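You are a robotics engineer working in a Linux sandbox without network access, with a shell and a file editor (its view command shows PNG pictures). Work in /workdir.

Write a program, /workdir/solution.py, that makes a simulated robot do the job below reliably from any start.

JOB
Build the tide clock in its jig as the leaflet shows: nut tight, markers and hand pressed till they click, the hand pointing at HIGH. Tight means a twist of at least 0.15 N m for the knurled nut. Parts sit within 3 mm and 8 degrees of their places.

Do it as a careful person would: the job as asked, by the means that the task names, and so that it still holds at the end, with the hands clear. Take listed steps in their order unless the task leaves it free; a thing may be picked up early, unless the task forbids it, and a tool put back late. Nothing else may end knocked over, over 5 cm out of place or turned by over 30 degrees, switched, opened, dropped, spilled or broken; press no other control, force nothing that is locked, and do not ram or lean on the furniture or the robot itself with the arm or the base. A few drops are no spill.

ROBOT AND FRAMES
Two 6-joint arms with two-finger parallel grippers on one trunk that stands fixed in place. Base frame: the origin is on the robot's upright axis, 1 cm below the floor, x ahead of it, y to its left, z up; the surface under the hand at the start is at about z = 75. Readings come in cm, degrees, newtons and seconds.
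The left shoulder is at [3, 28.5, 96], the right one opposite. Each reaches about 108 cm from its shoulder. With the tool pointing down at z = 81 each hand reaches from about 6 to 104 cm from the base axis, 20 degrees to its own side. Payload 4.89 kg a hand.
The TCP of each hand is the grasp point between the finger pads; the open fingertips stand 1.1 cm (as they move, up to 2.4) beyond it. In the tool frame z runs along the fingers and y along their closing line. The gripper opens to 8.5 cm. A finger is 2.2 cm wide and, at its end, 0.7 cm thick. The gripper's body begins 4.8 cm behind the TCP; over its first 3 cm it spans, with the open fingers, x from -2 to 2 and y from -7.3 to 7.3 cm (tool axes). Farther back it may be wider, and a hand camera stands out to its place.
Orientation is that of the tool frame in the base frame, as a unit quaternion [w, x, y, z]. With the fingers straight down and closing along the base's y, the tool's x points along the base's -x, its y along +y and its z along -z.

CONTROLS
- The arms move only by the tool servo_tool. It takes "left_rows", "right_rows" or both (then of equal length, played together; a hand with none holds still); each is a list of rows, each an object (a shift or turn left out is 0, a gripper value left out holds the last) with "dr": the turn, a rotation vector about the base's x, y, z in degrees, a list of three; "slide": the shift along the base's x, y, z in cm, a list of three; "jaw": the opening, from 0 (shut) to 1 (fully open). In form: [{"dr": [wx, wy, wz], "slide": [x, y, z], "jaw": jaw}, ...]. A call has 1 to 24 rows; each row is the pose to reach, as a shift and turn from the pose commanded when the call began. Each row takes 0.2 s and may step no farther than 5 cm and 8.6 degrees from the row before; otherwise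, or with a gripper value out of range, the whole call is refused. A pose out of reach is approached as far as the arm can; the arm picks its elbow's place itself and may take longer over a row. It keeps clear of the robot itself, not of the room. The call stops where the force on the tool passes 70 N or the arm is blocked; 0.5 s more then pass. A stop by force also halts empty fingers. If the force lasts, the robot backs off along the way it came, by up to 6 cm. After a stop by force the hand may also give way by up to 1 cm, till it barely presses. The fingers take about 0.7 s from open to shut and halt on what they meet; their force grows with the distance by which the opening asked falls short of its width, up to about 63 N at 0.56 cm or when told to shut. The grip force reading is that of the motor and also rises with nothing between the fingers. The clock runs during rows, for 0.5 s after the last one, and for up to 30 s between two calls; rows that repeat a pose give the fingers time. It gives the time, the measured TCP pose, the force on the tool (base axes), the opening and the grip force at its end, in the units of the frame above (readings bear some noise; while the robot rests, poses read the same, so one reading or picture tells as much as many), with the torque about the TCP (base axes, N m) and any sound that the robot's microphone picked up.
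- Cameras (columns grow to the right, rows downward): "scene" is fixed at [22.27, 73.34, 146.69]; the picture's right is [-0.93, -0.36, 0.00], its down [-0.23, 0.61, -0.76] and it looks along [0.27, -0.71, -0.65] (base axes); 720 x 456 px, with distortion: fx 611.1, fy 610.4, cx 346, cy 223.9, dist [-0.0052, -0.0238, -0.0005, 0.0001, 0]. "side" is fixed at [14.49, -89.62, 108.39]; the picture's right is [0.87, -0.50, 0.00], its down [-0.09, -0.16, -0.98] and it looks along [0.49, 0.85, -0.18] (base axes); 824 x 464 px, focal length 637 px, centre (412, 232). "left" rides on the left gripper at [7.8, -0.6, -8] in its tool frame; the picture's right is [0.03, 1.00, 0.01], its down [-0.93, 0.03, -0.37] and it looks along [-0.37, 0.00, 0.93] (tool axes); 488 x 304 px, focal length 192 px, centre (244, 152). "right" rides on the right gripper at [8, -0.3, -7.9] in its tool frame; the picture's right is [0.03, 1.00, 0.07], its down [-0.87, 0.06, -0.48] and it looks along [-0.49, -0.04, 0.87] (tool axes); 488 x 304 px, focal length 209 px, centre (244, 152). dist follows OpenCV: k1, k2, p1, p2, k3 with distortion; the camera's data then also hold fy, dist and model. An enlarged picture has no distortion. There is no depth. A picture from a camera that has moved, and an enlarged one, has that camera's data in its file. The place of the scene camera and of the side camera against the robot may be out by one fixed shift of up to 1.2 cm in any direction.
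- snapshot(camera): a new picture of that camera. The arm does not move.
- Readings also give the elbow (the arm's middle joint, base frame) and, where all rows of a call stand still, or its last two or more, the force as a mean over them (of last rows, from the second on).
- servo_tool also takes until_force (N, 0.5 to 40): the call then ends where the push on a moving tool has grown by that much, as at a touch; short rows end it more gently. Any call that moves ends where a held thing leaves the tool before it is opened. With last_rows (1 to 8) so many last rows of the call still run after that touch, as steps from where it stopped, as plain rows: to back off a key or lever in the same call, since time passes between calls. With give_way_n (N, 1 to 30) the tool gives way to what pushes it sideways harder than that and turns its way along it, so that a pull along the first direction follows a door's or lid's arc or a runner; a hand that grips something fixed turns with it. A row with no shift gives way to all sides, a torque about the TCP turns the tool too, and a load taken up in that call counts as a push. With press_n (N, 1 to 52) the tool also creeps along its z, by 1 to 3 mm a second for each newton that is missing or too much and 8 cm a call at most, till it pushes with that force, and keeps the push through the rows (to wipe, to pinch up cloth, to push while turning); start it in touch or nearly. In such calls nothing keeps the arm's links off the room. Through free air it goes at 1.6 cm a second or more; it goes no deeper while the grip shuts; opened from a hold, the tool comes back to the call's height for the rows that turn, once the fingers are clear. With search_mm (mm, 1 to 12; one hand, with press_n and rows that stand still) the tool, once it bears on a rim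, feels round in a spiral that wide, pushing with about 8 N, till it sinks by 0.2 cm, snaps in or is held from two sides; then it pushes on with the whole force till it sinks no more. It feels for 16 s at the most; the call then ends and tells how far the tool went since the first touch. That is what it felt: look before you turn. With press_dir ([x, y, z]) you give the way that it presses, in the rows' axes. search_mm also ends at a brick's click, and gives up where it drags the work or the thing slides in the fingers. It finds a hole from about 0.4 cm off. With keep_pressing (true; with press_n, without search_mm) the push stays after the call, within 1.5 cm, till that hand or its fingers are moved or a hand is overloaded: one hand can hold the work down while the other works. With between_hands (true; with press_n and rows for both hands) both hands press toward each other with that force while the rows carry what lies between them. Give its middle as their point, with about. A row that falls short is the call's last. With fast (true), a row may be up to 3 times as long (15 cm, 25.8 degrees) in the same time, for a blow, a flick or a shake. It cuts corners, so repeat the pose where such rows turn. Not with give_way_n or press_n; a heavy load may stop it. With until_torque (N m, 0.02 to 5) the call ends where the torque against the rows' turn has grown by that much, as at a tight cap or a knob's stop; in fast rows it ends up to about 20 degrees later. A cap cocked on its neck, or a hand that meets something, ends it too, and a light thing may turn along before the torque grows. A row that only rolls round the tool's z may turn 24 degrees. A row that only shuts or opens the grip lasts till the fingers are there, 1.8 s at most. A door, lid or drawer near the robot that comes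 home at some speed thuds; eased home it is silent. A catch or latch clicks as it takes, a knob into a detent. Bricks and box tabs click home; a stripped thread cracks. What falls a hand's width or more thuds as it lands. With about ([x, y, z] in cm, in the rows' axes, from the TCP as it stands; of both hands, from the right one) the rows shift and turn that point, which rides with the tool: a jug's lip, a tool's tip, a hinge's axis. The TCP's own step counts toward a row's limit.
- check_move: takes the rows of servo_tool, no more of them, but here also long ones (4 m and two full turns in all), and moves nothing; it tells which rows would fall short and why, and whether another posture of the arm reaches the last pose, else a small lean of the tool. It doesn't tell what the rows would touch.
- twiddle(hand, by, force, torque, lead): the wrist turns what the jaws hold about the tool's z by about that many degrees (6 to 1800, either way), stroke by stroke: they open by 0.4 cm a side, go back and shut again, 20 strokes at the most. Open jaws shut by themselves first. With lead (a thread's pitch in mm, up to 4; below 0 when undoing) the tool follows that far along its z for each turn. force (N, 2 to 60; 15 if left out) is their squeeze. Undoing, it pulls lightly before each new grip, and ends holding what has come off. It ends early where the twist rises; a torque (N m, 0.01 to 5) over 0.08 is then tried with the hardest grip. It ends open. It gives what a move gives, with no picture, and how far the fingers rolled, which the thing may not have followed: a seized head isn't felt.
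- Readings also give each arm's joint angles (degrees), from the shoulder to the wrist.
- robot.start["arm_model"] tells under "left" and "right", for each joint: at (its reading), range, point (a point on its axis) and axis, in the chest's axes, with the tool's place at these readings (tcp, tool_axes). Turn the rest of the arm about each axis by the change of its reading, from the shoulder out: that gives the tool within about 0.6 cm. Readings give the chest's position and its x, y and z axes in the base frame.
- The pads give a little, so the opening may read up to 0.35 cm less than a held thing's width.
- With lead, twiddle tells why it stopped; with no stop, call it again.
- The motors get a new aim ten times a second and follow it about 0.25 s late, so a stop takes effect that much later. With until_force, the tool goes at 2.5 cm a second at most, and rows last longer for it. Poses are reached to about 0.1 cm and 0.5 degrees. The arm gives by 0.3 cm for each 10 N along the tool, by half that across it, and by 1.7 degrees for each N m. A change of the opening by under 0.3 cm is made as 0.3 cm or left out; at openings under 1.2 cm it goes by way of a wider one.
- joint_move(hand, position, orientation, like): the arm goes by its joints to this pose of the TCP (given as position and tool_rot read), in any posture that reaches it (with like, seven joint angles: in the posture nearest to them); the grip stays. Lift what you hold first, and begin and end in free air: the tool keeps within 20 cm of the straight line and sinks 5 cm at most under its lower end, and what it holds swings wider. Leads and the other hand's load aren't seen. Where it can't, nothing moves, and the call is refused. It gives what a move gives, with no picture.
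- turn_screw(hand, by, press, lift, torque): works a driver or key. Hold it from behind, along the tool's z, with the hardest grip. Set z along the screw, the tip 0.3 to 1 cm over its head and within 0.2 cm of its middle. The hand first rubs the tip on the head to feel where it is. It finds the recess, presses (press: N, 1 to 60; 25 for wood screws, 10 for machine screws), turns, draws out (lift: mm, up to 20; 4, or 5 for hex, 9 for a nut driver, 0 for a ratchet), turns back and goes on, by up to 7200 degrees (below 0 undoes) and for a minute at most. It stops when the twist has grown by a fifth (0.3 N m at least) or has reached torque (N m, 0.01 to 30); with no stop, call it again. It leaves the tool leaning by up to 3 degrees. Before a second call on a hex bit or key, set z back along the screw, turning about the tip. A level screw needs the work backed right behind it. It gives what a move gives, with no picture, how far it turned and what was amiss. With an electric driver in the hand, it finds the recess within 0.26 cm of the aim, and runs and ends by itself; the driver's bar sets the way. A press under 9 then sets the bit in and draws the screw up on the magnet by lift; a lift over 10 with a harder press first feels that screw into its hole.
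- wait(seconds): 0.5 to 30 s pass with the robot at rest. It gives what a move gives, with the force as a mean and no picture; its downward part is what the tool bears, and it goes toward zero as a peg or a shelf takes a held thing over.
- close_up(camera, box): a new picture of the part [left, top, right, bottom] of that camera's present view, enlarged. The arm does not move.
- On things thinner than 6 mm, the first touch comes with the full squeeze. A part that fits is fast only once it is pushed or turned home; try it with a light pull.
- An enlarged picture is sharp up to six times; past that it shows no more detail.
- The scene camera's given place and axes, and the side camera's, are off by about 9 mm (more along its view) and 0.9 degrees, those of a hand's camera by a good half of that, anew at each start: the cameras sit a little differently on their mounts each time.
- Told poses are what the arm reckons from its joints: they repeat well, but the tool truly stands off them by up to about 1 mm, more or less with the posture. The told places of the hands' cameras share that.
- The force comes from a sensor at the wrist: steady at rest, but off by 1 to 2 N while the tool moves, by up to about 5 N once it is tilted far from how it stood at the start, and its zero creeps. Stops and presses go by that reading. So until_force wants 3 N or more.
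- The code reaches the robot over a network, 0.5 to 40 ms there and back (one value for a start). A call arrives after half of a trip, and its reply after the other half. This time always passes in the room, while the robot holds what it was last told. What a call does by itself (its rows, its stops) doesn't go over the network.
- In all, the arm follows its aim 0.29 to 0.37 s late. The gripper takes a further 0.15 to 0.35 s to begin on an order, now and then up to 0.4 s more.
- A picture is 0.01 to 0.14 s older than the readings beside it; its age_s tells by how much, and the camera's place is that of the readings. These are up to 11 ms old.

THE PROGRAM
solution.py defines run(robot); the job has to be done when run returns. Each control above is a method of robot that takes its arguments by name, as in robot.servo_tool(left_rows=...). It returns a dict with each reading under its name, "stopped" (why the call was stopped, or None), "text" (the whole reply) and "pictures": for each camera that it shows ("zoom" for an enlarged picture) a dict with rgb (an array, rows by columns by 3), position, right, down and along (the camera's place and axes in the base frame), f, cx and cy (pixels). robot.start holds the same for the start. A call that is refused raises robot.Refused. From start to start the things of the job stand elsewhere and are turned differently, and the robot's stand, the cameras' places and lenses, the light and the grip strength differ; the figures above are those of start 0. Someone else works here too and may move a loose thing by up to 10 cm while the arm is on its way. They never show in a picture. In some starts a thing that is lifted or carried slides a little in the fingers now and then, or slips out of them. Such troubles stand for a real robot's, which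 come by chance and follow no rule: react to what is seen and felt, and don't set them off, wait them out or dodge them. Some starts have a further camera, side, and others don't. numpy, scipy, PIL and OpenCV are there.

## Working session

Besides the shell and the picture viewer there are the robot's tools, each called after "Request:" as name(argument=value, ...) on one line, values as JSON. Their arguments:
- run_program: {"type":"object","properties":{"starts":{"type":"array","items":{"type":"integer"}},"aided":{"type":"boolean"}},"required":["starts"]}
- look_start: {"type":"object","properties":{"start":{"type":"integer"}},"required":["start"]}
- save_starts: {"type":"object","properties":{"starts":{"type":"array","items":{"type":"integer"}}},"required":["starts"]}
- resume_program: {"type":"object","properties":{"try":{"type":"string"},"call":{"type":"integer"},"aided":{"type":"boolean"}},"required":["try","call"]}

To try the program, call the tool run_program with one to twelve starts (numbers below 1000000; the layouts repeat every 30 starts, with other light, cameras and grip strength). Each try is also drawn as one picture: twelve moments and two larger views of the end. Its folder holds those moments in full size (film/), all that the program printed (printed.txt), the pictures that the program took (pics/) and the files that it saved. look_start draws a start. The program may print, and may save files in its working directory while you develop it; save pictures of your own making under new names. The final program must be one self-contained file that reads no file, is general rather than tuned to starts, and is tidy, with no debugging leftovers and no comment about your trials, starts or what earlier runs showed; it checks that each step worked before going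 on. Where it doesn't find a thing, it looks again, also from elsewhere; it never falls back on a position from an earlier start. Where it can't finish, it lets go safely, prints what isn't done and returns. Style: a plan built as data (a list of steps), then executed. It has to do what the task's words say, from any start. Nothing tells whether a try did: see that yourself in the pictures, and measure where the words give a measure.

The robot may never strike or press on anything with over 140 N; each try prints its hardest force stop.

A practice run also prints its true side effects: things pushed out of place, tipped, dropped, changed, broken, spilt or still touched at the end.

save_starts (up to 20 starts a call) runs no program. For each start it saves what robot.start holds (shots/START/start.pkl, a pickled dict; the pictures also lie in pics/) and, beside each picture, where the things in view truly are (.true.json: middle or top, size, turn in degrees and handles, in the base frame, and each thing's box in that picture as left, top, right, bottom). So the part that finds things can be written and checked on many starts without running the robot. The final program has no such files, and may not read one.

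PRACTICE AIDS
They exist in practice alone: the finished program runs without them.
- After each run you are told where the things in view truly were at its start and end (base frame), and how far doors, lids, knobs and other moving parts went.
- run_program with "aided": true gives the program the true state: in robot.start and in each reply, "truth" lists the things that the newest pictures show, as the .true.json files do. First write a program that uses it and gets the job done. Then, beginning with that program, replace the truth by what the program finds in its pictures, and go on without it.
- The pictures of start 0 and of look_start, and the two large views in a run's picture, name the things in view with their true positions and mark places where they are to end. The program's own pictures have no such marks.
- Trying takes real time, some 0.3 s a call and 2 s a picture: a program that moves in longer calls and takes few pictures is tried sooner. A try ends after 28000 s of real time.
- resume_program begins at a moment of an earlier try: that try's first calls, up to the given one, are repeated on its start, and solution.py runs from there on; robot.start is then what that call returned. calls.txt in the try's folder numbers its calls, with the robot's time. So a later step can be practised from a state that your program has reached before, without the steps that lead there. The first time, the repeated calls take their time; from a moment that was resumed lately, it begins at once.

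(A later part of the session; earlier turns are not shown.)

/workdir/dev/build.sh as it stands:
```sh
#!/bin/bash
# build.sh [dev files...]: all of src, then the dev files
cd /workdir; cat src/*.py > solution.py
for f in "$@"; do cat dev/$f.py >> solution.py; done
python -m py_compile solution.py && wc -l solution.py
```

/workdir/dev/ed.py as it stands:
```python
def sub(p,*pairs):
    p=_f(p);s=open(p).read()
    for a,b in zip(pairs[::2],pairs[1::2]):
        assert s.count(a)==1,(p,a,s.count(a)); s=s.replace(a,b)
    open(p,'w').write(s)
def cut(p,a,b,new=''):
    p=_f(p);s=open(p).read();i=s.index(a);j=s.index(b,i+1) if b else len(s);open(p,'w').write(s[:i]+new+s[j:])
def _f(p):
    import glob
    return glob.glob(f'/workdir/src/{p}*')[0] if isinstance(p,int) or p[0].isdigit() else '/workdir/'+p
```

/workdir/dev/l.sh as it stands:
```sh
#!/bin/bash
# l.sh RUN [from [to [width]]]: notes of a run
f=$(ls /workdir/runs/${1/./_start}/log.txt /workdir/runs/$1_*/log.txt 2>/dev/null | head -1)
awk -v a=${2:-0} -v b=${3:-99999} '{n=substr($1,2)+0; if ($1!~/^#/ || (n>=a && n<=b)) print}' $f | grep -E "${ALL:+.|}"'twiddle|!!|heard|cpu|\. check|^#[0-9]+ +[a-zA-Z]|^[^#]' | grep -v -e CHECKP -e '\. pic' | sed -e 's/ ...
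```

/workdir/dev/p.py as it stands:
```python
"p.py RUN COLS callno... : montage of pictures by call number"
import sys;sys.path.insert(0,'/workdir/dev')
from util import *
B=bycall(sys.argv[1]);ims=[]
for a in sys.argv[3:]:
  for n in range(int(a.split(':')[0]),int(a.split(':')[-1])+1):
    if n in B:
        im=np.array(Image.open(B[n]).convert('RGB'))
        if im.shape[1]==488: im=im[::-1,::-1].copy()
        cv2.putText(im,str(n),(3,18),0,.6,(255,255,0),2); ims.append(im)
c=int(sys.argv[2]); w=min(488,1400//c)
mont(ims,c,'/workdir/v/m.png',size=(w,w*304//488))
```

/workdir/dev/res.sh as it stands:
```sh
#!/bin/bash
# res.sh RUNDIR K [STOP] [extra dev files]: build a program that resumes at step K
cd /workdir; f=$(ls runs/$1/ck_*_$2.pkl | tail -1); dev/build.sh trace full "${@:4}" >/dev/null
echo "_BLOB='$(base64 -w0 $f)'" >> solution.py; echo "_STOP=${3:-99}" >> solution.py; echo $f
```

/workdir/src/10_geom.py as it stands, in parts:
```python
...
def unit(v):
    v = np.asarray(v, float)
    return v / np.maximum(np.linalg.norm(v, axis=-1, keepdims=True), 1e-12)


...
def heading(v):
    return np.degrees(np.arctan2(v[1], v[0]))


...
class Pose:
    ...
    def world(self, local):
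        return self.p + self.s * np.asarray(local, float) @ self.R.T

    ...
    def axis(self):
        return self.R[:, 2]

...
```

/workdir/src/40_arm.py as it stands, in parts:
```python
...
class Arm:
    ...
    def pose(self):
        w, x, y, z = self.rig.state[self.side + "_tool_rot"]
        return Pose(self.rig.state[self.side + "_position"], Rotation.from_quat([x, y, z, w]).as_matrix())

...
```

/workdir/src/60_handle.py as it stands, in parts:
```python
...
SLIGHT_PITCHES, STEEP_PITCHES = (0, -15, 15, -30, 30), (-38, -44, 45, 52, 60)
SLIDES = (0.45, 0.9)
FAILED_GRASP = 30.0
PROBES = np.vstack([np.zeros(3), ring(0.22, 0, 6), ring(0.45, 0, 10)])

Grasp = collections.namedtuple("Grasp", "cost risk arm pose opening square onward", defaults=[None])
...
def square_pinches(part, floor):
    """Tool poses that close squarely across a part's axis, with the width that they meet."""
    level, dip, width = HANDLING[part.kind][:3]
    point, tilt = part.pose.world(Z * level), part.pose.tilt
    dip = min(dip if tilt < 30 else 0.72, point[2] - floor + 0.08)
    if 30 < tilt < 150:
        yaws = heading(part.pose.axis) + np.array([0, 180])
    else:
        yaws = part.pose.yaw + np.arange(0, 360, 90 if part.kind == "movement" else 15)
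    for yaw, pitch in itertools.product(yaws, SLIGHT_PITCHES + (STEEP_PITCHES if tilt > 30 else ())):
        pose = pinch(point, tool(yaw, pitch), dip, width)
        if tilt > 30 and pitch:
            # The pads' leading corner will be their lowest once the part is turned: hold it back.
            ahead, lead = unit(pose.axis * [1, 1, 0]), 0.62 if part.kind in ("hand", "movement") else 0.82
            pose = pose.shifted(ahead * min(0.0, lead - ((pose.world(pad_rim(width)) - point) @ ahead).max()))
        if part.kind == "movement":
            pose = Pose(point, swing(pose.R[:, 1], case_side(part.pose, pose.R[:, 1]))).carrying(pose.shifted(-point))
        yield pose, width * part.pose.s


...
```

Request:
run_program(starts=[31,35,37,41,42,43,44,45])

```text
start 31: the program ran to its end; ended at 257 s after 166 calls; force stops 0; side effects: none; picture: runs/041_start31/film.png
truly, at the start (base frame, cm): clock movement middle [43.2, 17.7, 77.5], turned 84.0 degrees; tide dial middle [64.6, 22.9, 79.9], turned 15.0 degrees; dial washer middle [47.6, -17.5, 76.5], turned -27.0 degrees; sea glass marker middle [58.2, -18.5, 76.8], turned 119.0 degrees; sea glass marker middle [53.3, -17.8, 76.8], turned -180.0 degrees; sea glass marker middle [73.5, -36.8, 75.8], turned 80.0 degrees; sea glass marker middle [56.9, -40.6, 75.8], turned -168.0 degrees; sea glass marker middle [71.0, -25.7, 75.8], turned -71.0 degrees; sea glass marker middle [56.9, -27.8, 76.8], turned 133.0 degrees; sea glass marker middle [62.5, -23.8, 76.8], turned 156.0 degrees; sea glass marker middle [57.6, -23.1, 76.8], turned 77.0 degrees; sea glass marker middle [73.3, -9.3, 75.8], turned -31.0 degrees; sea glass marker middle [52.7, -22.5, 76.8], turned -9.0 degrees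; sea glass marker middle [52.0, -27.1, 76.8], turned -129.0 degrees; sea glass marker middle [83.1, -30.7, 75.8], turned 29.0 degrees; knurled nut middle [47.3, -21.2, 75.8], turned -8.0 degrees
truly, at the end (base frame, cm): clock movement middle [59.3, 6.5, 78.0], turned -179.0 degrees; tide dial middle [64.6, 22.9, 79.9], turned 15.0 degrees; dial washer middle [47.6, -17.5, 76.5], turned -27.0 degrees; sea glass marker middle [58.2, -18.5, 76.8], turned 119.0 degrees; sea glass marker middle [53.3, -17.8, 76.8], turned -180.0 degrees; sea glass marker middle [73.5, -36.8, 75.8], turned 80.0 degrees; sea glass marker middle [56.9, -40.6, 75.8], turned -168.0 degrees; sea glass marker middle [71.0, -25.7, 75.8], turned -71.0 degrees; sea glass marker middle [56.9, -27.8, 76.8], turned 133.0 degrees; sea glass marker middle [62.5, -23.8, 76.8], turned 156.0 degrees; sea glass marker middle [57.6, -23.1, 76.8], turned 77.0 degrees; sea glass marker middle [73.3, -9.3, 75.8], turned -31.0 degrees; sea glass marker middle [52.7, -22.5, 76.8], turned -9.0 degrees; sea glass marker middle [52.0, -27.1, 76.8], turned -129.0 degrees; sea glass marker middle [83.1, -30.7, 75.8], turned 29.0 degrees; knurled nut middle [47.3, -21.2, 75.8], turned -8.0 degrees
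set the movement into the jig: dropped
set the movement into the jig: the movement was not gripped
set the movement into the jig: the movement was not gripped
set the movement into the jig: the movement was not gripped
set the movement into the jig: the movement was not gripped
set the movement into the jig: the movement was not gripped
set the movement into the jig: the movement was not gripped
aise Setback("could not " + step.title)
<run_path>.Setback: could not set the movement into the jig

start 35: the program ran to its end; ended at 164 s after 129 calls; force stops 0; side effects: none; picture: runs/041_start35/film.png
truly, at the start (base frame, cm): clock movement middle [35.0, 15.0, 77.3], turned -20.0 degrees; tide dial middle [49.6, 14.8, 79.7], turned -86.0 degrees; dial washer middle [37.9, -24.5, 76.3], turned 165.0 degrees; sea glass marker middle [42.0, -38.3, 76.6], turned 35.0 degrees; sea glass marker middle [47.3, -34.3, 76.6], turned 70.0 degrees; sea glass marker middle [60.4, -38.2, 75.6], turned 114.0 degrees; sea glass marker middle [43.5, -24.7, 76.6], turned -21.0 degrees; sea glass marker middle [47.8, -29.7, 76.6], turned -124.0 degrees; sea glass marker middle [59.2, -17.6, 75.6], turned -35.0 degrees; sea glass marker middle [43.0, -29.2, 76.6], turned 174.0 degrees; sea glass marker middle [61.2, -34.0, 75.6], turned -54.0 degrees; sea glass marker middle [46.3, -20.3, 75.6], turned -95.0 degrees; sea glass marker middle [52.5, -30.3, 76.6], turned 154.0 degrees; sea glass marker middle [42.5, -33.8, 76.6], turned -8.0 degrees; sea glass marker middle [51.1, -46.1, 75.6], turned -172.0 degrees; knurled nut middle [30.5, -21.5, 75.2], turned -12.0 degrees
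truly, at the end (base frame, cm): clock movement middle [48.0, -8.0, 78.5], turned -93.0 degrees; tide dial middle [49.6, 14.7, 79.7], turned -86.0 degrees; dial washer middle [37.9, -24.5, 76.3], turned 165.0 degrees; sea glass marker middle [42.0, -38.3, 76.6], turned 35.0 degrees; sea glass marker middle [47.3, -34.3, 76.6], turned 70.0 degrees; sea glass marker middle [60.4, -38.2, 75.6], turned 114.0 degrees; sea glass marker middle [43.5, -24.7, 76.6], turned -21.0 degrees; sea glass marker middle [47.8, -29.7, 76.6], turned -124.0 degrees; sea glass marker middle [59.2, -17.6, 75.6], turned -35.0 degrees; sea glass marker middle [43.0, -29.2, 76.6], turned 174.0 degrees; sea glass marker middle [61.2, -34.0, 75.6], turned -54.0 degrees; sea glass marker middle [46.3, -20.3, 75.6], turned -95.0 degrees; sea glass marker middle [52.5, -30.3, 76.6], turned 154.0 degrees; sea glass marker middle [42.5, -33.8, 76.6], turned -8.0 degrees; sea glass marker middle [51.1, -46.1, 75.6], turned -172.0 degrees; knurled nut middle [30.5, -21.5, 75.2], turned -12.0 degrees
set the movement into the jig: dropped
set the movement into the jig: the left arm was stopped on its way

start 37: the program ran to its end; ended at 186 s after 130 calls; force stops 0; side effects: none; picture: runs/041_start37/film.png
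truly, at the start (base frame, cm): clock movement middle [39.1, 25.0, 76.1], turned 143.0 degrees; tide dial middle [58.6, 32.5, 78.4], turned -82.0 degrees; dial washer middle [49.2, -8.7, 75.1], turned -8.0 degrees; sea glass marker middle [60.9, -16.2, 75.4], turned 132.0 degrees; sea glass marker middle [61.5, -20.9, 75.4], turned -4.0 degrees; sea glass marker middle [71.0, -26.5, 74.3], turned 137.0 degrees; sea glass marker middle [59.7, -6.9, 75.4], turned -10.0 degrees; sea glass marker middle [56.7, -21.5, 75.4], turned 138.0 degrees; sea glass marker middle [72.2, 5.5, 74.4], turned 47.0 degrees; sea glass marker middle [54.9, -7.6, 75.4], turned 70.0 degrees; sea glass marker middle [73.6, -12.2, 74.4], turned 176.0 degrees; sea glass marker middle [60.3, -11.6, 75.4], turned 79.0 degrees; sea glass marker middle [68.9, -11.6, 74.4], turned 64.0 degrees; sea glass marker middle [56.1, -16.8, 75.4], turned -51.0 degrees; sea glass marker middle [55.5, -12.2, 75.4], turned 1.0 degrees; knurled nut middle [48.0, -12.0, 74.4], turned 48.0 degrees
truly, at the end (base frame, cm): clock movement middle [59.6, 10.5, 77.3], turned -86.0 degrees; tide dial middle [58.6, 32.5, 78.4], turned -82.0 degrees; dial washer middle [49.2, -8.7, 75.1], turned -8.0 degrees; sea glass marker middle [60.9, -16.2, 75.4], turned 132.0 degrees; sea glass marker middle [61.5, -20.9, 75.4], turned -4.0 degrees; sea glass marker middle [71.0, -26.5, 74.3], turned 137.0 degrees; sea glass marker middle [59.7, -6.9, 75.4], turned -10.0 degrees; sea glass marker middle [56.7, -21.5, 75.4], turned 138.0 degrees; sea glass marker middle [72.2, 5.5, 74.4], turned 47.0 degrees; sea glass marker middle [54.9, -7.6, 75.4], turned 70.0 degrees; sea glass marker middle [73.6, -12.2, 74.4], turned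 176.0 degrees; sea glass marker middle [60.3, -11.6, 75.4], turned 79.0 degrees; sea glass marker middle [68.9, -11.6, 74.4], turned 64.0 degrees; sea glass marker middle [56.1, -16.8, 75.4], turned -51.0 degrees; sea glass marker middle [55.5, -12.2, 75.4], turned 1.0 degrees; knurled nut middle [48.0, -12.0, 74.4], turned 48.0 degrees
set the movement into the jig: dropped

start 41: the program ran to its end; ended at 138 s after 109 calls; force stops 0; side effects: none; picture: runs/041_start41/film.png
truly, at the start (base frame, cm): clock movement middle [37.2, 15.6, 77.5], turned 14.0 degrees; tide dial middle [47.4, 36.1, 80.0], turned -172.0 degrees; dial washer middle [45.6, -2.8, 76.5], turned 170.0 degrees; sea glass marker middle [55.6, -1.3, 76.8], turned -167.0 degrees; sea glass marker middle [60.8, -5.2, 76.8], turned 47.0 degrees; sea glass marker middle [67.4, -10.5, 75.9], turned 54.0 degrees; sea glass marker middle [52.5, -15.1, 76.8], turned 73.0 degrees; sea glass marker middle [61.3, -9.6, 76.8], turned -34.0 degrees; sea glass marker middle [56.1, -5.7, 76.8], turned 66.0 degrees; sea glass marker middle [52.0, -10.7, 76.8], turned -47.0 degrees; sea glass marker middle [56.6, -10.2, 76.8], turned -161.0 degrees; sea glass marker middle [67.8, 5.0, 75.9], turned -93.0 degrees; sea glass marker middle [51.5, -6.2, 76.8], turned -84.0 degrees; sea glass marker middle [44.9, 3.7, 75.8], turned -110.0 degrees; sea glass marker middle [74.5, -13.6, 75.9], turned 7.0 degrees; knurled nut middle [46.2, -8.5, 75.9], turned 105.0 degrees
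truly, at the end (base frame, cm): clock movement middle [55.2, 17.3, 78.7], turned -84.0 degrees; tide dial middle [47.4, 36.1, 80.0], turned -172.0 degrees; dial washer middle [45.6, -2.8, 76.5], turned 170.0 degrees; sea glass marker middle [55.6, -1.3, 76.8], turned -167.0 degrees; sea glass marker middle [60.8, -5.2, 76.8], turned 47.0 degrees; sea glass marker middle [67.4, -10.5, 75.9], turned 54.0 degrees; sea glass marker middle [52.5, -15.1, 76.8], turned 73.0 degrees; sea glass marker middle [61.3, -9.6, 76.8], turned -34.0 degrees; sea glass marker middle [56.1, -5.7, 76.8], turned 66.0 degrees; sea glass marker middle [52.0, -10.7, 76.8], turned -47.0 degrees; sea glass marker middle [56.6, -10.2, 76.8], turned -161.0 degrees; sea glass marker middle [67.8, 5.0, 75.9], turned -93.0 degrees; sea glass marker middle [51.5, -6.2, 76.8], turned -84.0 degrees; sea glass marker middle [44.9, 3.7, 75.8], turned -110.0 degrees; sea glass marker middle [74.5, -13.6, 75.9], turned 7.0 degrees; knurled nut middle [46.2, -8.5, 75.9], turned 105.0 degrees
set the movement into the jig: dropped

start 42: the program ran to its end; ended at 129 s after 108 calls; force stops 0; side effects: none; picture: runs/041_start42/film.png
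truly, at the start (base frame, cm): clock movement middle [31.6, 5.8, 76.5], turned -92.0 degrees; tide dial middle [44.2, 36.6, 79.1], turned -8.0 degrees; dial washer middle [47.3, -12.6, 75.6], turned -180.0 degrees; sea glass marker middle [55.2, -21.9, 75.9], turned -155.0 degrees; sea glass marker middle [47.4, -7.4, 75.0], turned 147.0 degrees; sea glass marker middle [70.8, -28.8, 75.0], turned 43.0 degrees; sea glass marker middle [56.5, -13.8, 75.9], turned -131.0 degrees; sea glass marker middle [54.5, -26.0, 75.9], turned 93.0 degrees; sea glass marker middle [65.2, -9.9, 75.0], turned 104.0 degrees; sea glass marker middle [50.3, -25.3, 75.9], turned -166.0 degrees; sea glass marker middle [75.1, -19.6, 75.0], turned 152.0 degrees; sea glass marker middle [51.6, -17.2, 75.9], turned -6.0 degrees; sea glass marker middle [65.4, -17.7, 75.0], turned -149.0 degrees; sea glass marker middle [51.0, -21.2, 75.9], turned -10.0 degrees; sea glass marker middle [55.9, -17.8, 75.9], turned -180.0 degrees; knurled nut middle [40.3, -18.9, 74.7], turned -81.0 degrees
truly, at the end (base frame, cm): clock movement middle [51.3, 5.4, 77.6], turned -85.0 degrees; tide dial middle [44.2, 36.6, 79.1], turned -8.0 degrees; dial washer middle [47.3, -12.6, 75.6], turned -180.0 degrees; sea glass marker middle [55.2, -21.9, 75.9], turned -155.0 degrees; sea glass marker middle [47.4, -7.4, 75.0], turned 147.0 degrees; sea glass marker middle [70.8, -28.8, 75.0], turned 43.0 degrees; sea glass marker middle [56.5, -13.8, 75.9], turned -131.0 degrees; sea glass marker middle [54.5, -26.0, 75.9], turned 93.0 degrees; sea glass marker middle [65.2, -9.9, 75.0], turned 104.0 degrees; sea glass marker middle [50.3, -25.3, 75.9], turned -166.0 degrees; sea glass marker middle [75.1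, -19.6, 75.0], turned 152.0 degrees; sea glass marker middle [51.6, -17.2, 75.9], turned -6.0 degrees; sea glass marker middle [65.4, -17.7, 75.0], turned -149.0 degrees; sea glass marker middle [51.0, -21.2, 75.9], turned -10.0 degrees; sea glass marker middle [55.9, -17.8, 75.9], turned -180.0 degrees; knurled nut middle [40.3, -18.9, 74.7], turned -81.0 degrees
set the movement into the jig: dropped

start 43: the program ran to its end; ended at 235 s after 197 calls; force stops 0; side effects: none; picture: runs/041_start43/film.png
truly, at the start (base frame, cm): clock movement middle [31.7, -4.4, 76.3], turned -84.0 degrees; tide dial middle [36.1, 32.7, 78.9], turned -74.0 degrees; dial washer middle [42.1, -10.2, 75.4], turned -165.0 degrees; sea glass marker middle [55.5, -19.8, 75.6], turned -178.0 degrees; sea glass marker middle [44.2, -5.9, 74.7], turned 100.0 degrees; sea glass marker middle [55.0, -24.1, 75.6], turned -65.0 degrees; sea glass marker middle [56.6, -33.4, 74.7], turned -8.0 degrees; sea glass marker middle [51.0, -19.3, 75.6], turned -39.0 degrees; sea glass marker middle [66.2, -11.5, 74.7], turned -83.0 degrees; sea glass marker middle [47.0, -14.6, 75.6], turned -12.0 degrees; sea glass marker middle [51.5, -15.0, 75.6], turned -4.0 degrees; sea glass marker middle [51.9, -10.8, 75.6], turned 19.0 degrees; sea glass marker middle [63.4, -17.2, 74.7], turned -145.0 degrees; sea glass marker middle [46.5, -18.8, 75.6], turned -62.0 degrees; sea glass marker middle [53.2, -29.2, 74.7], turned 77.0 degrees; knurled nut middle [34.6, -13.0, 74.4], turned 104.0 degrees
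truly, at the end (base frame, cm): clock movement middle [49.0, 8.2, 77.5], turned -85.0 degrees; tide dial middle [36.1, 32.7, 78.9], turned -74.0 degrees; dial washer middle [42.1, -10.2, 75.4], turned -165.0 degrees; sea glass marker middle [55.5, -19.8, 75.6], turned -178.0 degrees; sea glass marker middle [44.2, -5.9, 74.7], turned 100.0 degrees; sea glass marker middle [55.0, -24.1, 75.6], turned -65.0 degrees; sea glass marker middle [56.6, -33.4, 74.7], turned -8.0 degrees; sea glass marker middle [51.0, -19.3, 75.6], turned -39.0 degrees; sea glass marker middle [66.2, -11.5, 74.7], turned -83.0 degrees; sea glass marker middle [47.0, -14.6, 75.6], turned -12.0 degrees; sea glass marker middle [51.5, -15.0, 75.6], turned -4.0 degrees; sea glass marker middle [51.9, -10.8, 75.6], turned 19.0 degrees; sea glass marker middle [63.4, -17.2, 74.7], turned -145.0 degrees; sea glass marker middle [46.5, -18.8, 75.6], turned -62.0 degrees; sea glass marker middle [53.2, -29.2, 74.7], turned 77.0 degrees; knurled nut middle [34.6, -13.0, 74.4], turned 104.0 degrees
set the movement into the jig: the movement is no longer where it was
set the movement into the jig: dropped

start 44: the program ran to its end; ended at 127 s after 106 calls; force stops 0; side effects: none; picture: runs/041_start44/film.png
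truly, at the start (base frame, cm): clock movement middle [41.5, 14.8, 76.3], turned 163.0 degrees; tide dial middle [55.8, 28.3, 78.8], turned 68.0 degrees; dial washer middle [45.5, -9.0, 75.3], turned 8.0 degrees; sea glass marker middle [56.5, -15.6, 75.6], turned -171.0 degrees; sea glass marker middle [60.3, -10.7, 75.6], turned -2.0 degrees; sea glass marker middle [71.3, -15.0, 74.7], turned -8.0 degrees; sea glass marker middle [38.8, -12.4, 74.7], turned 96.0 degrees; sea glass marker middle [75.8, -20.7, 74.7], turned -11.0 degrees; sea glass marker middle [55.2, -7.1, 75.6], turned 175.0 degrees; sea glass marker middle [55.8, -11.4, 75.6], turned -171.0 degrees; sea glass marker middle [51.3, -12.0, 75.6], turned -130.0 degrees; sea glass marker middle [69.5, -6.6, 74.7], turned -121.0 degrees; sea glass marker middle [52.0, -16.3, 75.6], turned 45.0 degrees; sea glass marker middle [55.7, -2.2, 74.7], turned 61.0 degrees; sea glass marker middle [63.6, -26.9, 74.7], turned -130.0 degrees; knurled nut middle [46.8, -10.7, 74.7], turned 26.0 degrees
truly, at the end (base frame, cm): clock movement middle [57.4, 9.5, 77.5], turned -94.0 degrees; tide dial middle [55.8, 28.3, 78.8], turned 68.0 degrees; dial washer middle [45.5, -9.0, 75.3], turned 8.0 degrees; sea glass marker middle [56.5, -15.6, 75.6], turned -171.0 degrees; sea glass marker middle [60.3, -10.7, 75.6], turned -2.0 degrees; sea glass marker middle [71.3, -15.0, 74.7], turned -8.0 degrees; sea glass marker middle [38.8, -12.4, 74.7], turned 96.0 degrees; sea glass marker middle [75.8, -20.7, 74.7], turned -11.0 degrees; sea glass marker middle [55.2, -7.1, 75.6], turned 175.0 degrees; sea glass marker middle [55.8, -11.4, 75.6], turned -171.0 degrees; sea glass marker middle [51.3, -12.0,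 75.6], turned -130.0 degrees; sea glass marker middle [69.5, -6.6, 74.7], turned -121.0 degrees; sea glass marker middle [52.0, -16.3, 75.6], turned 45.0 degrees; sea glass marker middle [55.7, -2.2, 74.7], turned 61.0 degrees; sea glass marker middle [63.6, -26.9, 74.7], turned -130.0 degrees; knurled nut middle [46.8, -10.7, 74.7], turned 26.0 degrees
set the movement into the jig: dropped

start 45: the program ran to its end; ended at 139 s after 105 calls; force stops 0; side effects: none; picture: runs/041_start45/film.png
truly, at the start (base frame, cm): clock movement middle [28.5, 8.2, 76.2], turned 88.0 degrees; tide dial middle [46.7, 12.6, 78.5], turned -83.0 degrees; dial washer middle [39.6, -23.3, 75.3], turned 19.0 degrees; sea glass marker middle [46.1, -31.3, 75.6], turned -174.0 degrees; sea glass marker middle [46.3, -17.4, 74.5], turned -109.0 degrees; sea glass marker middle [62.5, -38.3, 74.6], turned 38.0 degrees; sea glass marker middle [29.6, -29.1, 74.6], turned -25.0 degrees; sea glass marker middle [55.2, -25.7, 75.6], turned 5.0 degrees; sea glass marker middle [60.5, -19.2, 74.6], turned -151.0 degrees; sea glass marker middle [50.4, -26.2, 75.6], turned 174.0 degrees; sea glass marker middle [61.8, -32.9, 74.6], turned 76.0 degrees; sea glass marker middle [53.0, -18.1, 74.9], turned -87.0 degrees; sea glass marker middle [50.9, -30.8, 75.6], turned -121.0 degrees; sea glass marker middle [45.7, -26.7, 75.6], turned 152.0 degrees; sea glass marker middle [46.0, -45.0, 74.6], turned -112.0 degrees; knurled nut middle [25.3, -21.6, 74.2], turned -122.0 degrees
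truly, at the end (base frame, cm): clock movement middle [48.1, -4.2, 77.5], turned -92.0 degrees; tide dial middle [46.7, 12.7, 78.5], turned -83.0 degrees; dial washer middle [39.6, -23.3, 75.3], turned 19.0 degrees; sea glass marker middle [46.1, -31.3, 75.6], turned -174.0 degrees; sea glass marker middle [46.3, -17.4, 74.5], turned -109.0 degrees; sea glass marker middle [62.5, -38.3, 74.6], turned 38.0 degrees; sea glass marker middle [29.6, -29.1, 74.6], turned -25.0 degrees; sea glass marker middle [55.2, -25.7, 75.6], turned 5.0 degrees; sea glass marker middle [60.5, -19.2, 74.6], turned -151.0 degrees; sea glass marker middle [50.4, -26.2, 75.6], turned 174.0 degrees; sea glass marker middle [61.8, -32.9, 74.6], turned 76.0 degrees; sea glass marker middle [53.0, -18.1, 74.9], turned -87.0 degrees; sea glass marker middle [50.9, -30.8, 75.6], turned -121.0 degrees; sea glass marker middle [45.7, -26.7, 75.6], turned 152.0 degrees; sea glass marker middle [46.0, -45.0, 74.6], turned -112.0 degrees; knurled nut middle [25.3, -21.6, 74.2], turned -122.0 degrees
set the movement into the jig: dropped
```

```bash
cd /workdir; dev/l.sh 041.31 60 170 220; echo; dev/l.sh 041.35 60 130 220
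```

```text
#60 stands movement [ 0.01 -0.03 0. ] 0.802
#62 gripped 6.000 6.003
#66 DROPPED movement 0.579 <[53.61 6.1 85.19] yaw72.3 tilt179.9> <[-7.43 8.42 6.26] yaw75.3 tilt0.1>
#66 SETBACK set the movement into the jig Setback('dropped') fit_movement bring _hover2
#77 level, leaning (<[59.27 5.1 76.7 ] yaw88.8 tilt0.0>, np.float64(0.23356009070294784)) (<[57.91 5.38 79.61] axis-0 tilt128.1>, np.float64(0.7017268445839875))
#77 movement <[57.91 5.38 79.61] axis-0 tilt128.1> 0.702
#77 . cpu 4.522
#79 take movement <[57.91 5.38 79.61] axis-0 tilt128.1> left <[58.56 4.68 80.76] yaw89.9 tilt180.0> -9.349 6.238 False 0.000
#80 stands movement [-0.02 0.01 0. ] 0.701
#82 gripped 5.530 6.003
#82 SETBACK set the movement into the jig Setback('the movement was not gripped') fit_movement bring fetch take
#93 level, leaning (<[59.08 6.18 75.67] yaw-178.5 tilt0.0>, np.float64(0.15903614457831325)) (<[57.94 5.4 79.53] axis0 tilt128.1>, np.float64(0.7232704402515723))
#93 movement <[57.94 5.4 79.53] axis0 tilt128.1> 0.723
#93 . cpu 4.677
#95 take movement <[57.94 5.4 79.53] axis0 tilt128.1> left <[58.6 6.1 80.69] yaw90.0 tilt180.0> -7.802 6.239 False 0.000
#96 stands movement [-0.04 -0.04 0. ] 0.722
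#98 gripped 5.530 6.003
#98 SETBACK set the movement into the jig Setback('the movement was not gripped') fit_movement bring fetch take
#109 level, leaning (<[59.29 5.17 76.64] yaw88.9 tilt0.0>, np.float64(0.22954545454545455)) (<[57.93 5.39 79.56] axis-0 tilt128.1>, np.float64(0.7221350078492935))
#109 movement <[57.93 5.39 79.56] axis-0 tilt128.1> 0.722
#109 . cpu 4.515
#111 take movement <[57.93 5.39 79.56] axis-0 tilt128.1> left <[58.81 4.54 80.57] axis105 tilt165.0> -9.987 7.524 False 0.000
#112 stands movement [-0.01 0.01 0. ] 0.794
#114 gripped 5.530 6.003
#114 SETBACK set the movement into the jig Setback('the movement was not gripped') fit_movement bring fetch take
#125 level, leaning (<[59.27 5.18 76.61] yaw88.9 tilt0.0>, np.float64(0.23515981735159816)) (<[57.92 5.39 79.54] axis0 tilt128.0>, np.float64(0.7003154574132492))
#125 movement <[57.92 5.39 79.54] axis0 tilt128.0> 0.700
#125 . cpu 4.585
#127 take movement <[57.92 5.39 79.54] axis0 tilt128.0> left <[58.71 4.88 80.55] axis-75 tilt165.0> -9.763 7.524 False 0.000
#128 stands movement [ 0.02 -0.04 0. ] 0.739
#130 gripped 5.530 6.003
#130 SETBACK set the movement into the jig Setback('the movement was not gripped') fit_movement bring fetch take
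#141 level, leaning (<[59.31 6.35 76.51] yaw-3.0 tilt0.0>, np.float64(0.254278728606357)) (<[57.89 5.39 79.58] axis-0 tilt127.9>, np.float64(0.6860282574568289))
#141 movement <[57.89 5.39 79.58] axis-0 tilt127.9> 0.686
#141 . cpu 4.622
#143 take movement <[57.89 5.39 79.58] axis-0 tilt127.9> left <[58.41 5.88 80.58] axis105 tilt165.0> -9.646 7.519 False 0.000
#144 stands movement [-0.02 0.01 0. ] 0.755
#146 gripped 5.530 6.003
#146 SETBACK set the movement into the jig Setback('the movement was not gripped') fit_movement bring fetch take
#157 level, leaning (<[59.15 5.21 76.5 ] yaw-91.1 tilt0.0>, np.float64(0.2922705314009662)) (<[57.71 5.35 79.55] axis2 tilt128.1>, np.float64(0.6976377952755906))
#157 movement <[57.71 5.35 79.55] axis2 tilt128.1> 0.698
#157 . cpu 4.638
#159 take movement <[57.71 5.35 79.55] axis2 tilt128.1> left <[58.11 6.21 80.56] axis-73 tilt165.0> -9.400 7.534 False 0.000
#160 stands movement [-0.02 -0.11 0. ] 0.728
#162 gripped 5.530 6.003
#162 SETBACK set the movement into the jig Setback('the movement was not gripped') fit_movement bring fetch take
#162 Traceback (most recent call last):
 File "solution.py", line 2531, in run
 persist(b,step)
 ~~~~~~~^^^^^^^^
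 File "solution.py", line 2443, in persist
 raise Setback("could not " + step.title)
<run_path>.Setback: could not set the movement into the jig

#60 stands movement [ 0.01 -0.01 0. ] 0.865
#62 gripped 5.800 5.813
#66 DROPPED movement 0.833 <[44.6 -3.95 84.98] yaw99.8 tilt179.9> <[-2.4 3.87 6.24] yaw12.5 tilt0.2>
#66 SETBACK set the movement into the jig Setback('dropped') fit_movement bring _hover2
#77 level, leaning (<[47.96 0.19 75.06] yaw-92.7 tilt0.0>, np.float64(0.25)) (<[45.44 -2.73 76.31] yaw9.7 tilt8.3>, np.float64(0.8681592039800995))
#77 movement <[45.44 -2.73 76.31] yaw9.7 tilt8.3> 0.868
#83 level, leaning (<[45.45 -2.61 76.43] yaw9.8 tilt0.0>, np.float64(0.5766233766233766)) (<[45.43 -2.74 76.34] yaw9.9 tilt9.0>, np.float64(0.8597883597883598))
#83 movement <[45.43 -2.74 76.34] yaw9.9 tilt9.0> 0.860
#86 take movement <[45.43 -2.74 76.34] yaw9.9 tilt9.0> left <[45.41 -2.32 79.1 ] yaw-169.8 tilt171.3> 21.501 6.913 True 0.000
#87 stands movement [0.01 0.04 0. ] 0.793
#89 gripped 5.800 5.813
#92 SETBACK set the movement into the jig Setback('the left arm was stopped on its way') fit_movement bring _hover2 hover
#103 movement <[46.76 -7.94 75.75] yaw-2.9 tilt0.0> 0.886
#106 take movement <[46.76 -7.94 75.75] yaw-2.9 tilt0.0> left <[46.76 -7.94 78.55] yaw177.1 tilt180.0> 22.661 6.958 True 0.000
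#107 stands movement [0.13 0.03 0. ] 0.779
#109 gripped 5.800 5.813
#112 bring movement <[46.8 -7.92 78.76] yaw177.3 tilt179.9>
#113 regauge movement [-0.12 0. -0.09] 0.988 0.864
#118 felt [0. 0. 0.] [0.05 0. 0. ] -0.083 -0.250 [-1.7 1.2 6.1]
#127 movement sits <[-0.05 -0.08 -0.17] yaw-0.1 tilt0.7> 0.819
```

```bash
cd /workdir; ALL=1 dev/l.sh 041.35 84 106 260; ALL=1 dev/l.sh 041.31 77 86 260; python dev/p.py 041.31 3 70:84
```

```text
#86 . t103.5 L[45.41 -2.35 84.11] F[-0.1 -0.4 0.7] T[ 0.07 -0.01 0.03] w6.92 g0.1 
#86 take movement <[45.43 -2.74 76.34] yaw9.9 tilt9.0> left <[45.41 -2.32 79.1 ] yaw-169.8 tilt171.3> 21.501 6.913 True 0.000
#87 stands movement [0.01 0.04 0. ] 0.793
#88 . t108.5 {'until_force': 4} L[45.4 -2.34 79.14] F[0.3 0.2 0.9] T[-0.01 0.04 0.02] w6.92 g0.0 
#89 . t110.5 L[45.41 -2.34 79.16] F[0.7 0.8 3. ] T[-0.02 0.08 0.01] w5.8 g56.4 
#89 gripped 5.800 5.813
#90 . t112.7 L[45.42 -2.3 82.27] F[ 0.3 0.1 -0.8] T[-0.03 0.03 -0.02] w5.8 g55.6 
#92 . t114.0 L[46.76 -7.95 81.55] F[ 0. 0.5 -0.1] T[-0.08 0.01 0. ] w5.08 g0.4 {'stopped': 'stopped in row 3 (left hand): the held thing left the tool'}
#92 SETBACK set the movement into the jig Setback('the left arm was stopped on its way') fit_movement bring _hover2 hover
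#93 . t114.8 L[46.76 -7.95 81.55] F[ 0. 0.3 -0.1] T[-0.05 0.01 0. ] w5.68 g0.0 
#94 . t116.6 L[46.76 -7.94 85.55] F[ 0. 0.2 -0.3] T[-0.04 -0.01 0. ] w5.68 g0.2 
#96 . t118.5 L[ 47.19 -6.71 102.3 ] F[ 0.1 0.2 -0.2] T[-0.03 0.02 0.01] w8.52 g0.0 
#99 . t123.0 L[47.58 -9.24 90.38] F[-0.1 0.4 0.7] T[-0.04 -0.02 0.03] w8.52 g0.1 
#102 . t127.5 L[46.97 -6.77 90.3 ] F[-0.1 -0.4 0.3] T[ 0.06 -0.02 0.03] w8.52 g0.0 
#103 movement <[46.76 -7.94 75.75] yaw-2.9 tilt0.0> 0.886
#106 . t129.3 L[46.77 -7.87 83.56] F[0.2 0.1 0.3] T[0. 0.03 0.04] w7.04 g0.0 
#106 take movement <[46.76 -7.94 75.75] yaw-2.9 tilt0.0> left <[46.76 -7.94 78.55] yaw177.1 tilt180.0> 22.661 6.958 True 0.000
#77 level, leaning (<[59.27 5.1 76.7 ] yaw88.8 tilt0.0>, np.float64(0.23356009070294784)) (<[57.91 5.38 79.61] axis-0 tilt128.1>, np.float64(0.7017268445839875))
#77 movement <[57.91 5.38 79.61] axis-0 tilt128.1> 0.702
#77 . cpu 4.522
#79 . t98.4 L[58.59 4.71 85.74] F[-0.2 -0.2 0.8] T[ 0.02 -0.03 0. ] w6.23 g0.1 
#79 take movement <[57.91 5.38 79.61] axis-0 tilt128.1> left <[58.56 4.68 80.76] yaw89.9 tilt180.0> -9.349 6.238 False 0.000
#80 stands movement [-0.02 0.01 0. ] 0.701
#81 . t103.3 {'until_force': 4} L[58.6 4.7 80.77] F[-0.2 -0.5 0.7] T[ 0.05 -0.02 0.02] w6.23 g0.1 
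#82 . t104.9 L[58.6 4.7 80.77] F[-0.1 -0.2 0.6] T[ 0.01 -0.01 0.02] w5.53 g0.0 
#82 gripped 5.530 6.003
#82 SETBACK set the movement into the jig Setback('the movement was not gripped') fit_movement bring fetch take
#83 . t106.2 L[58.6 4.7 80.77] F[ 0.1 -0.4 0.7] T[0.04 0.03 0.02] w6.12 g0.2 
#84 . t108.1 L[58.59 4.71 84.79] F[-0.3 -0.2 0. ] T[ 0.03 -0.04 -0.02] w6.12 g0.1 
#86 . t111.4 L[ 61.14 -2.36 103.32] F[-0.4 -0.5 -0.1] T[ 0.06 -0.03 -0.03] w8.51 g0.2 
 File "solution.py", line 2531, in run
 persist(b,step)
 ~~~~~~~^^^^^^^^
 File "solution.py", line 2443, in persist
 raise Setback("could not " + step.title)
<run_path>.Setback: could not set the movement into the jig
```

View /workdir/v/m.png

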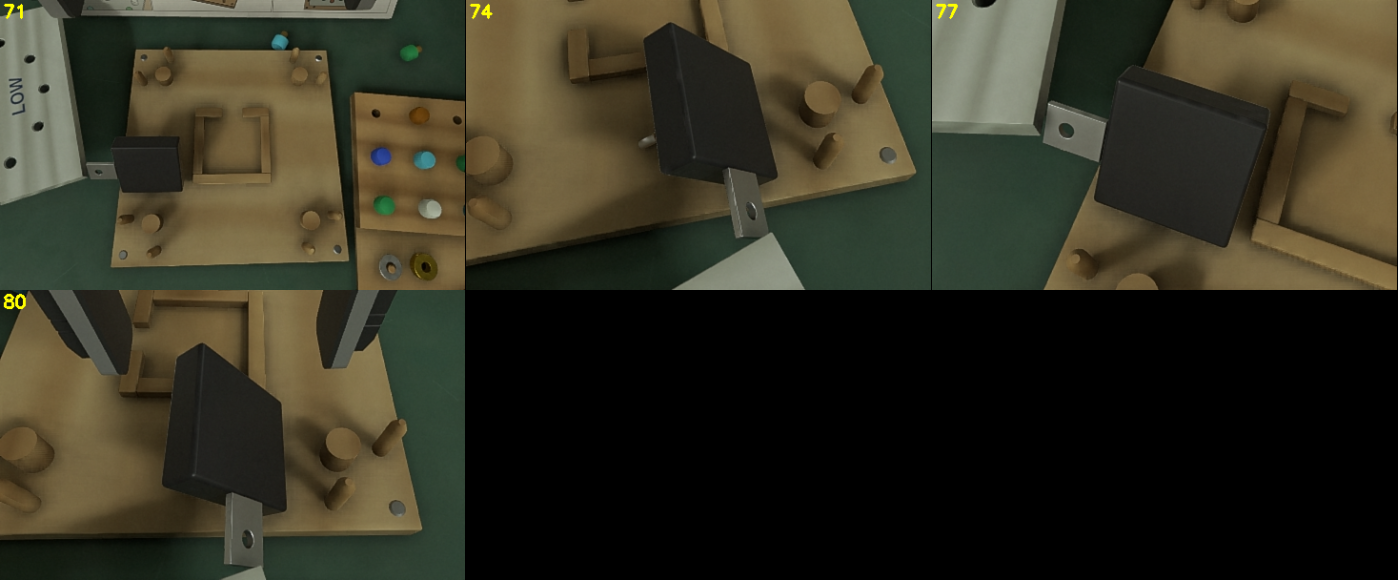

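```bash
cd /workdir/dev; cat > /tmp/e.py <<'EOF'
from ed import *
sub(60,'''    point, tilt = part.pose.world(Z * level), part.pose.tilt
    dip = min(dip if tilt < 30 else 0.72, point[2] - floor + 0.08)
    if 30 < tilt < 150:
        yaws = heading(part.pose.axis) + np.array([0, 180])
    else:
        yaws = part.pose.yaw + np.arange(0, 360, 90 if part.kind == "movement" else 15)
    for yaw, pitch in itertools.product(yaws, SLIGHT_PITCHES + (STEEP_PITCHES if tilt > 30 else ())):
''','''    points, axis, tilt = [part.pose.world(Z * level)], part.pose.axis, part.pose.tilt
    dip = min(dip if tilt < 30 else 0.72, points[0][2] - floor + 0.08)
    if 30 < tilt < 150:
        yaws = heading(axis) + np.array([0, 180])
        points += [points[0] + OVER_HANGER * unit(Z - axis[2] * axis)] * (part.kind == "movement")
    else:
        yaws = part.pose.yaw + np.arange(0, 360, 90 if part.kind == "movement" else 15)
    for point, yaw, pitch in itertools.product(points, yaws, SLIGHT_PITCHES + (STEEP_PITCHES if tilt > 30 else ())):
''','''FAILED_GRASP = 30.0
''','''FAILED_GRASP = 30.0
OVER_HANGER = 2.0       # from the middle of the case to where a finger clears the hanger
''')
EOF
PYTHONPATH=. python /tmp/e.py; cd ..; dev/res.sh 041_start31 d 1
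```

```text
runs/041_start31/ck_66_d.pkl
```

Request:
resume_program(try="041_start31", call=66)

```text
start 31: the program ran to its end; ended at 174 s after 63 calls; force stops 0; side effects: none; picture: runs/042_start31/film.png
truly, at the start (base frame, cm): clock movement middle [43.2, 17.7, 77.5], turned 84.0 degrees; tide dial middle [64.6, 22.9, 79.9], turned 15.0 degrees; dial washer middle [47.6, -17.5, 76.5], turned -27.0 degrees; sea glass marker middle [58.2, -18.5, 76.8], turned 119.0 degrees; sea glass marker middle [53.3, -17.8, 76.8], turned -180.0 degrees; sea glass marker middle [73.5, -36.8, 75.8], turned 80.0 degrees; sea glass marker middle [56.9, -40.6, 75.8], turned -168.0 degrees; sea glass marker middle [71.0, -25.7, 75.8], turned -71.0 degrees; sea glass marker middle [56.9, -27.8, 76.8], turned 133.0 degrees; sea glass marker middle [62.5, -23.8, 76.8], turned 156.0 degrees; sea glass marker middle [57.6, -23.1, 76.8], turned 77.0 degrees; sea glass marker middle [73.3, -9.3, 75.8], turned -31.0 degrees; sea glass marker middle [52.7, -22.5, 76.8], turned -9.0 degrees; sea glass marker middle [52.0, -27.1, 76.8], turned -129.0 degrees; sea glass marker middle [83.1, -30.7, 75.8], turned 29.0 degrees; knurled nut middle [47.3, -21.2, 75.8], turned -8.0 degrees
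truly, at the end (base frame, cm): clock movement middle [61.9, -2.6, 78.8], turned -93.0 degrees; tide dial middle [64.6, 22.9, 79.9], turned 15.0 degrees; dial washer middle [47.6, -17.5, 76.5], turned -27.0 degrees; sea glass marker middle [58.2, -18.5, 76.8], turned 119.0 degrees; sea glass marker middle [53.3, -17.8, 76.8], turned -180.0 degrees; sea glass marker middle [73.5, -36.8, 75.8], turned 80.0 degrees; sea glass marker middle [56.9, -40.6, 75.8], turned -168.0 degrees; sea glass marker middle [71.0, -25.7, 75.8], turned -71.0 degrees; sea glass marker middle [56.9, -27.8, 76.8], turned 133.0 degrees; sea glass marker middle [62.5, -23.8, 76.8], turned 156.0 degrees; sea glass marker middle [57.6, -23.1, 76.8], turned 77.0 degrees; sea glass marker middle [73.3, -9.3, 75.8], turned -31.0 degrees; sea glass marker middle [52.7, -22.5, 76.8], turned -9.0 degrees; sea glass marker middle [52.0, -27.1, 76.8], turned -129.0 degrees; sea glass marker middle [83.1, -30.7, 75.8], turned 29.0 degrees; knurled nut middle [47.3, -21.2, 75.8], turned -8.0 degrees
```

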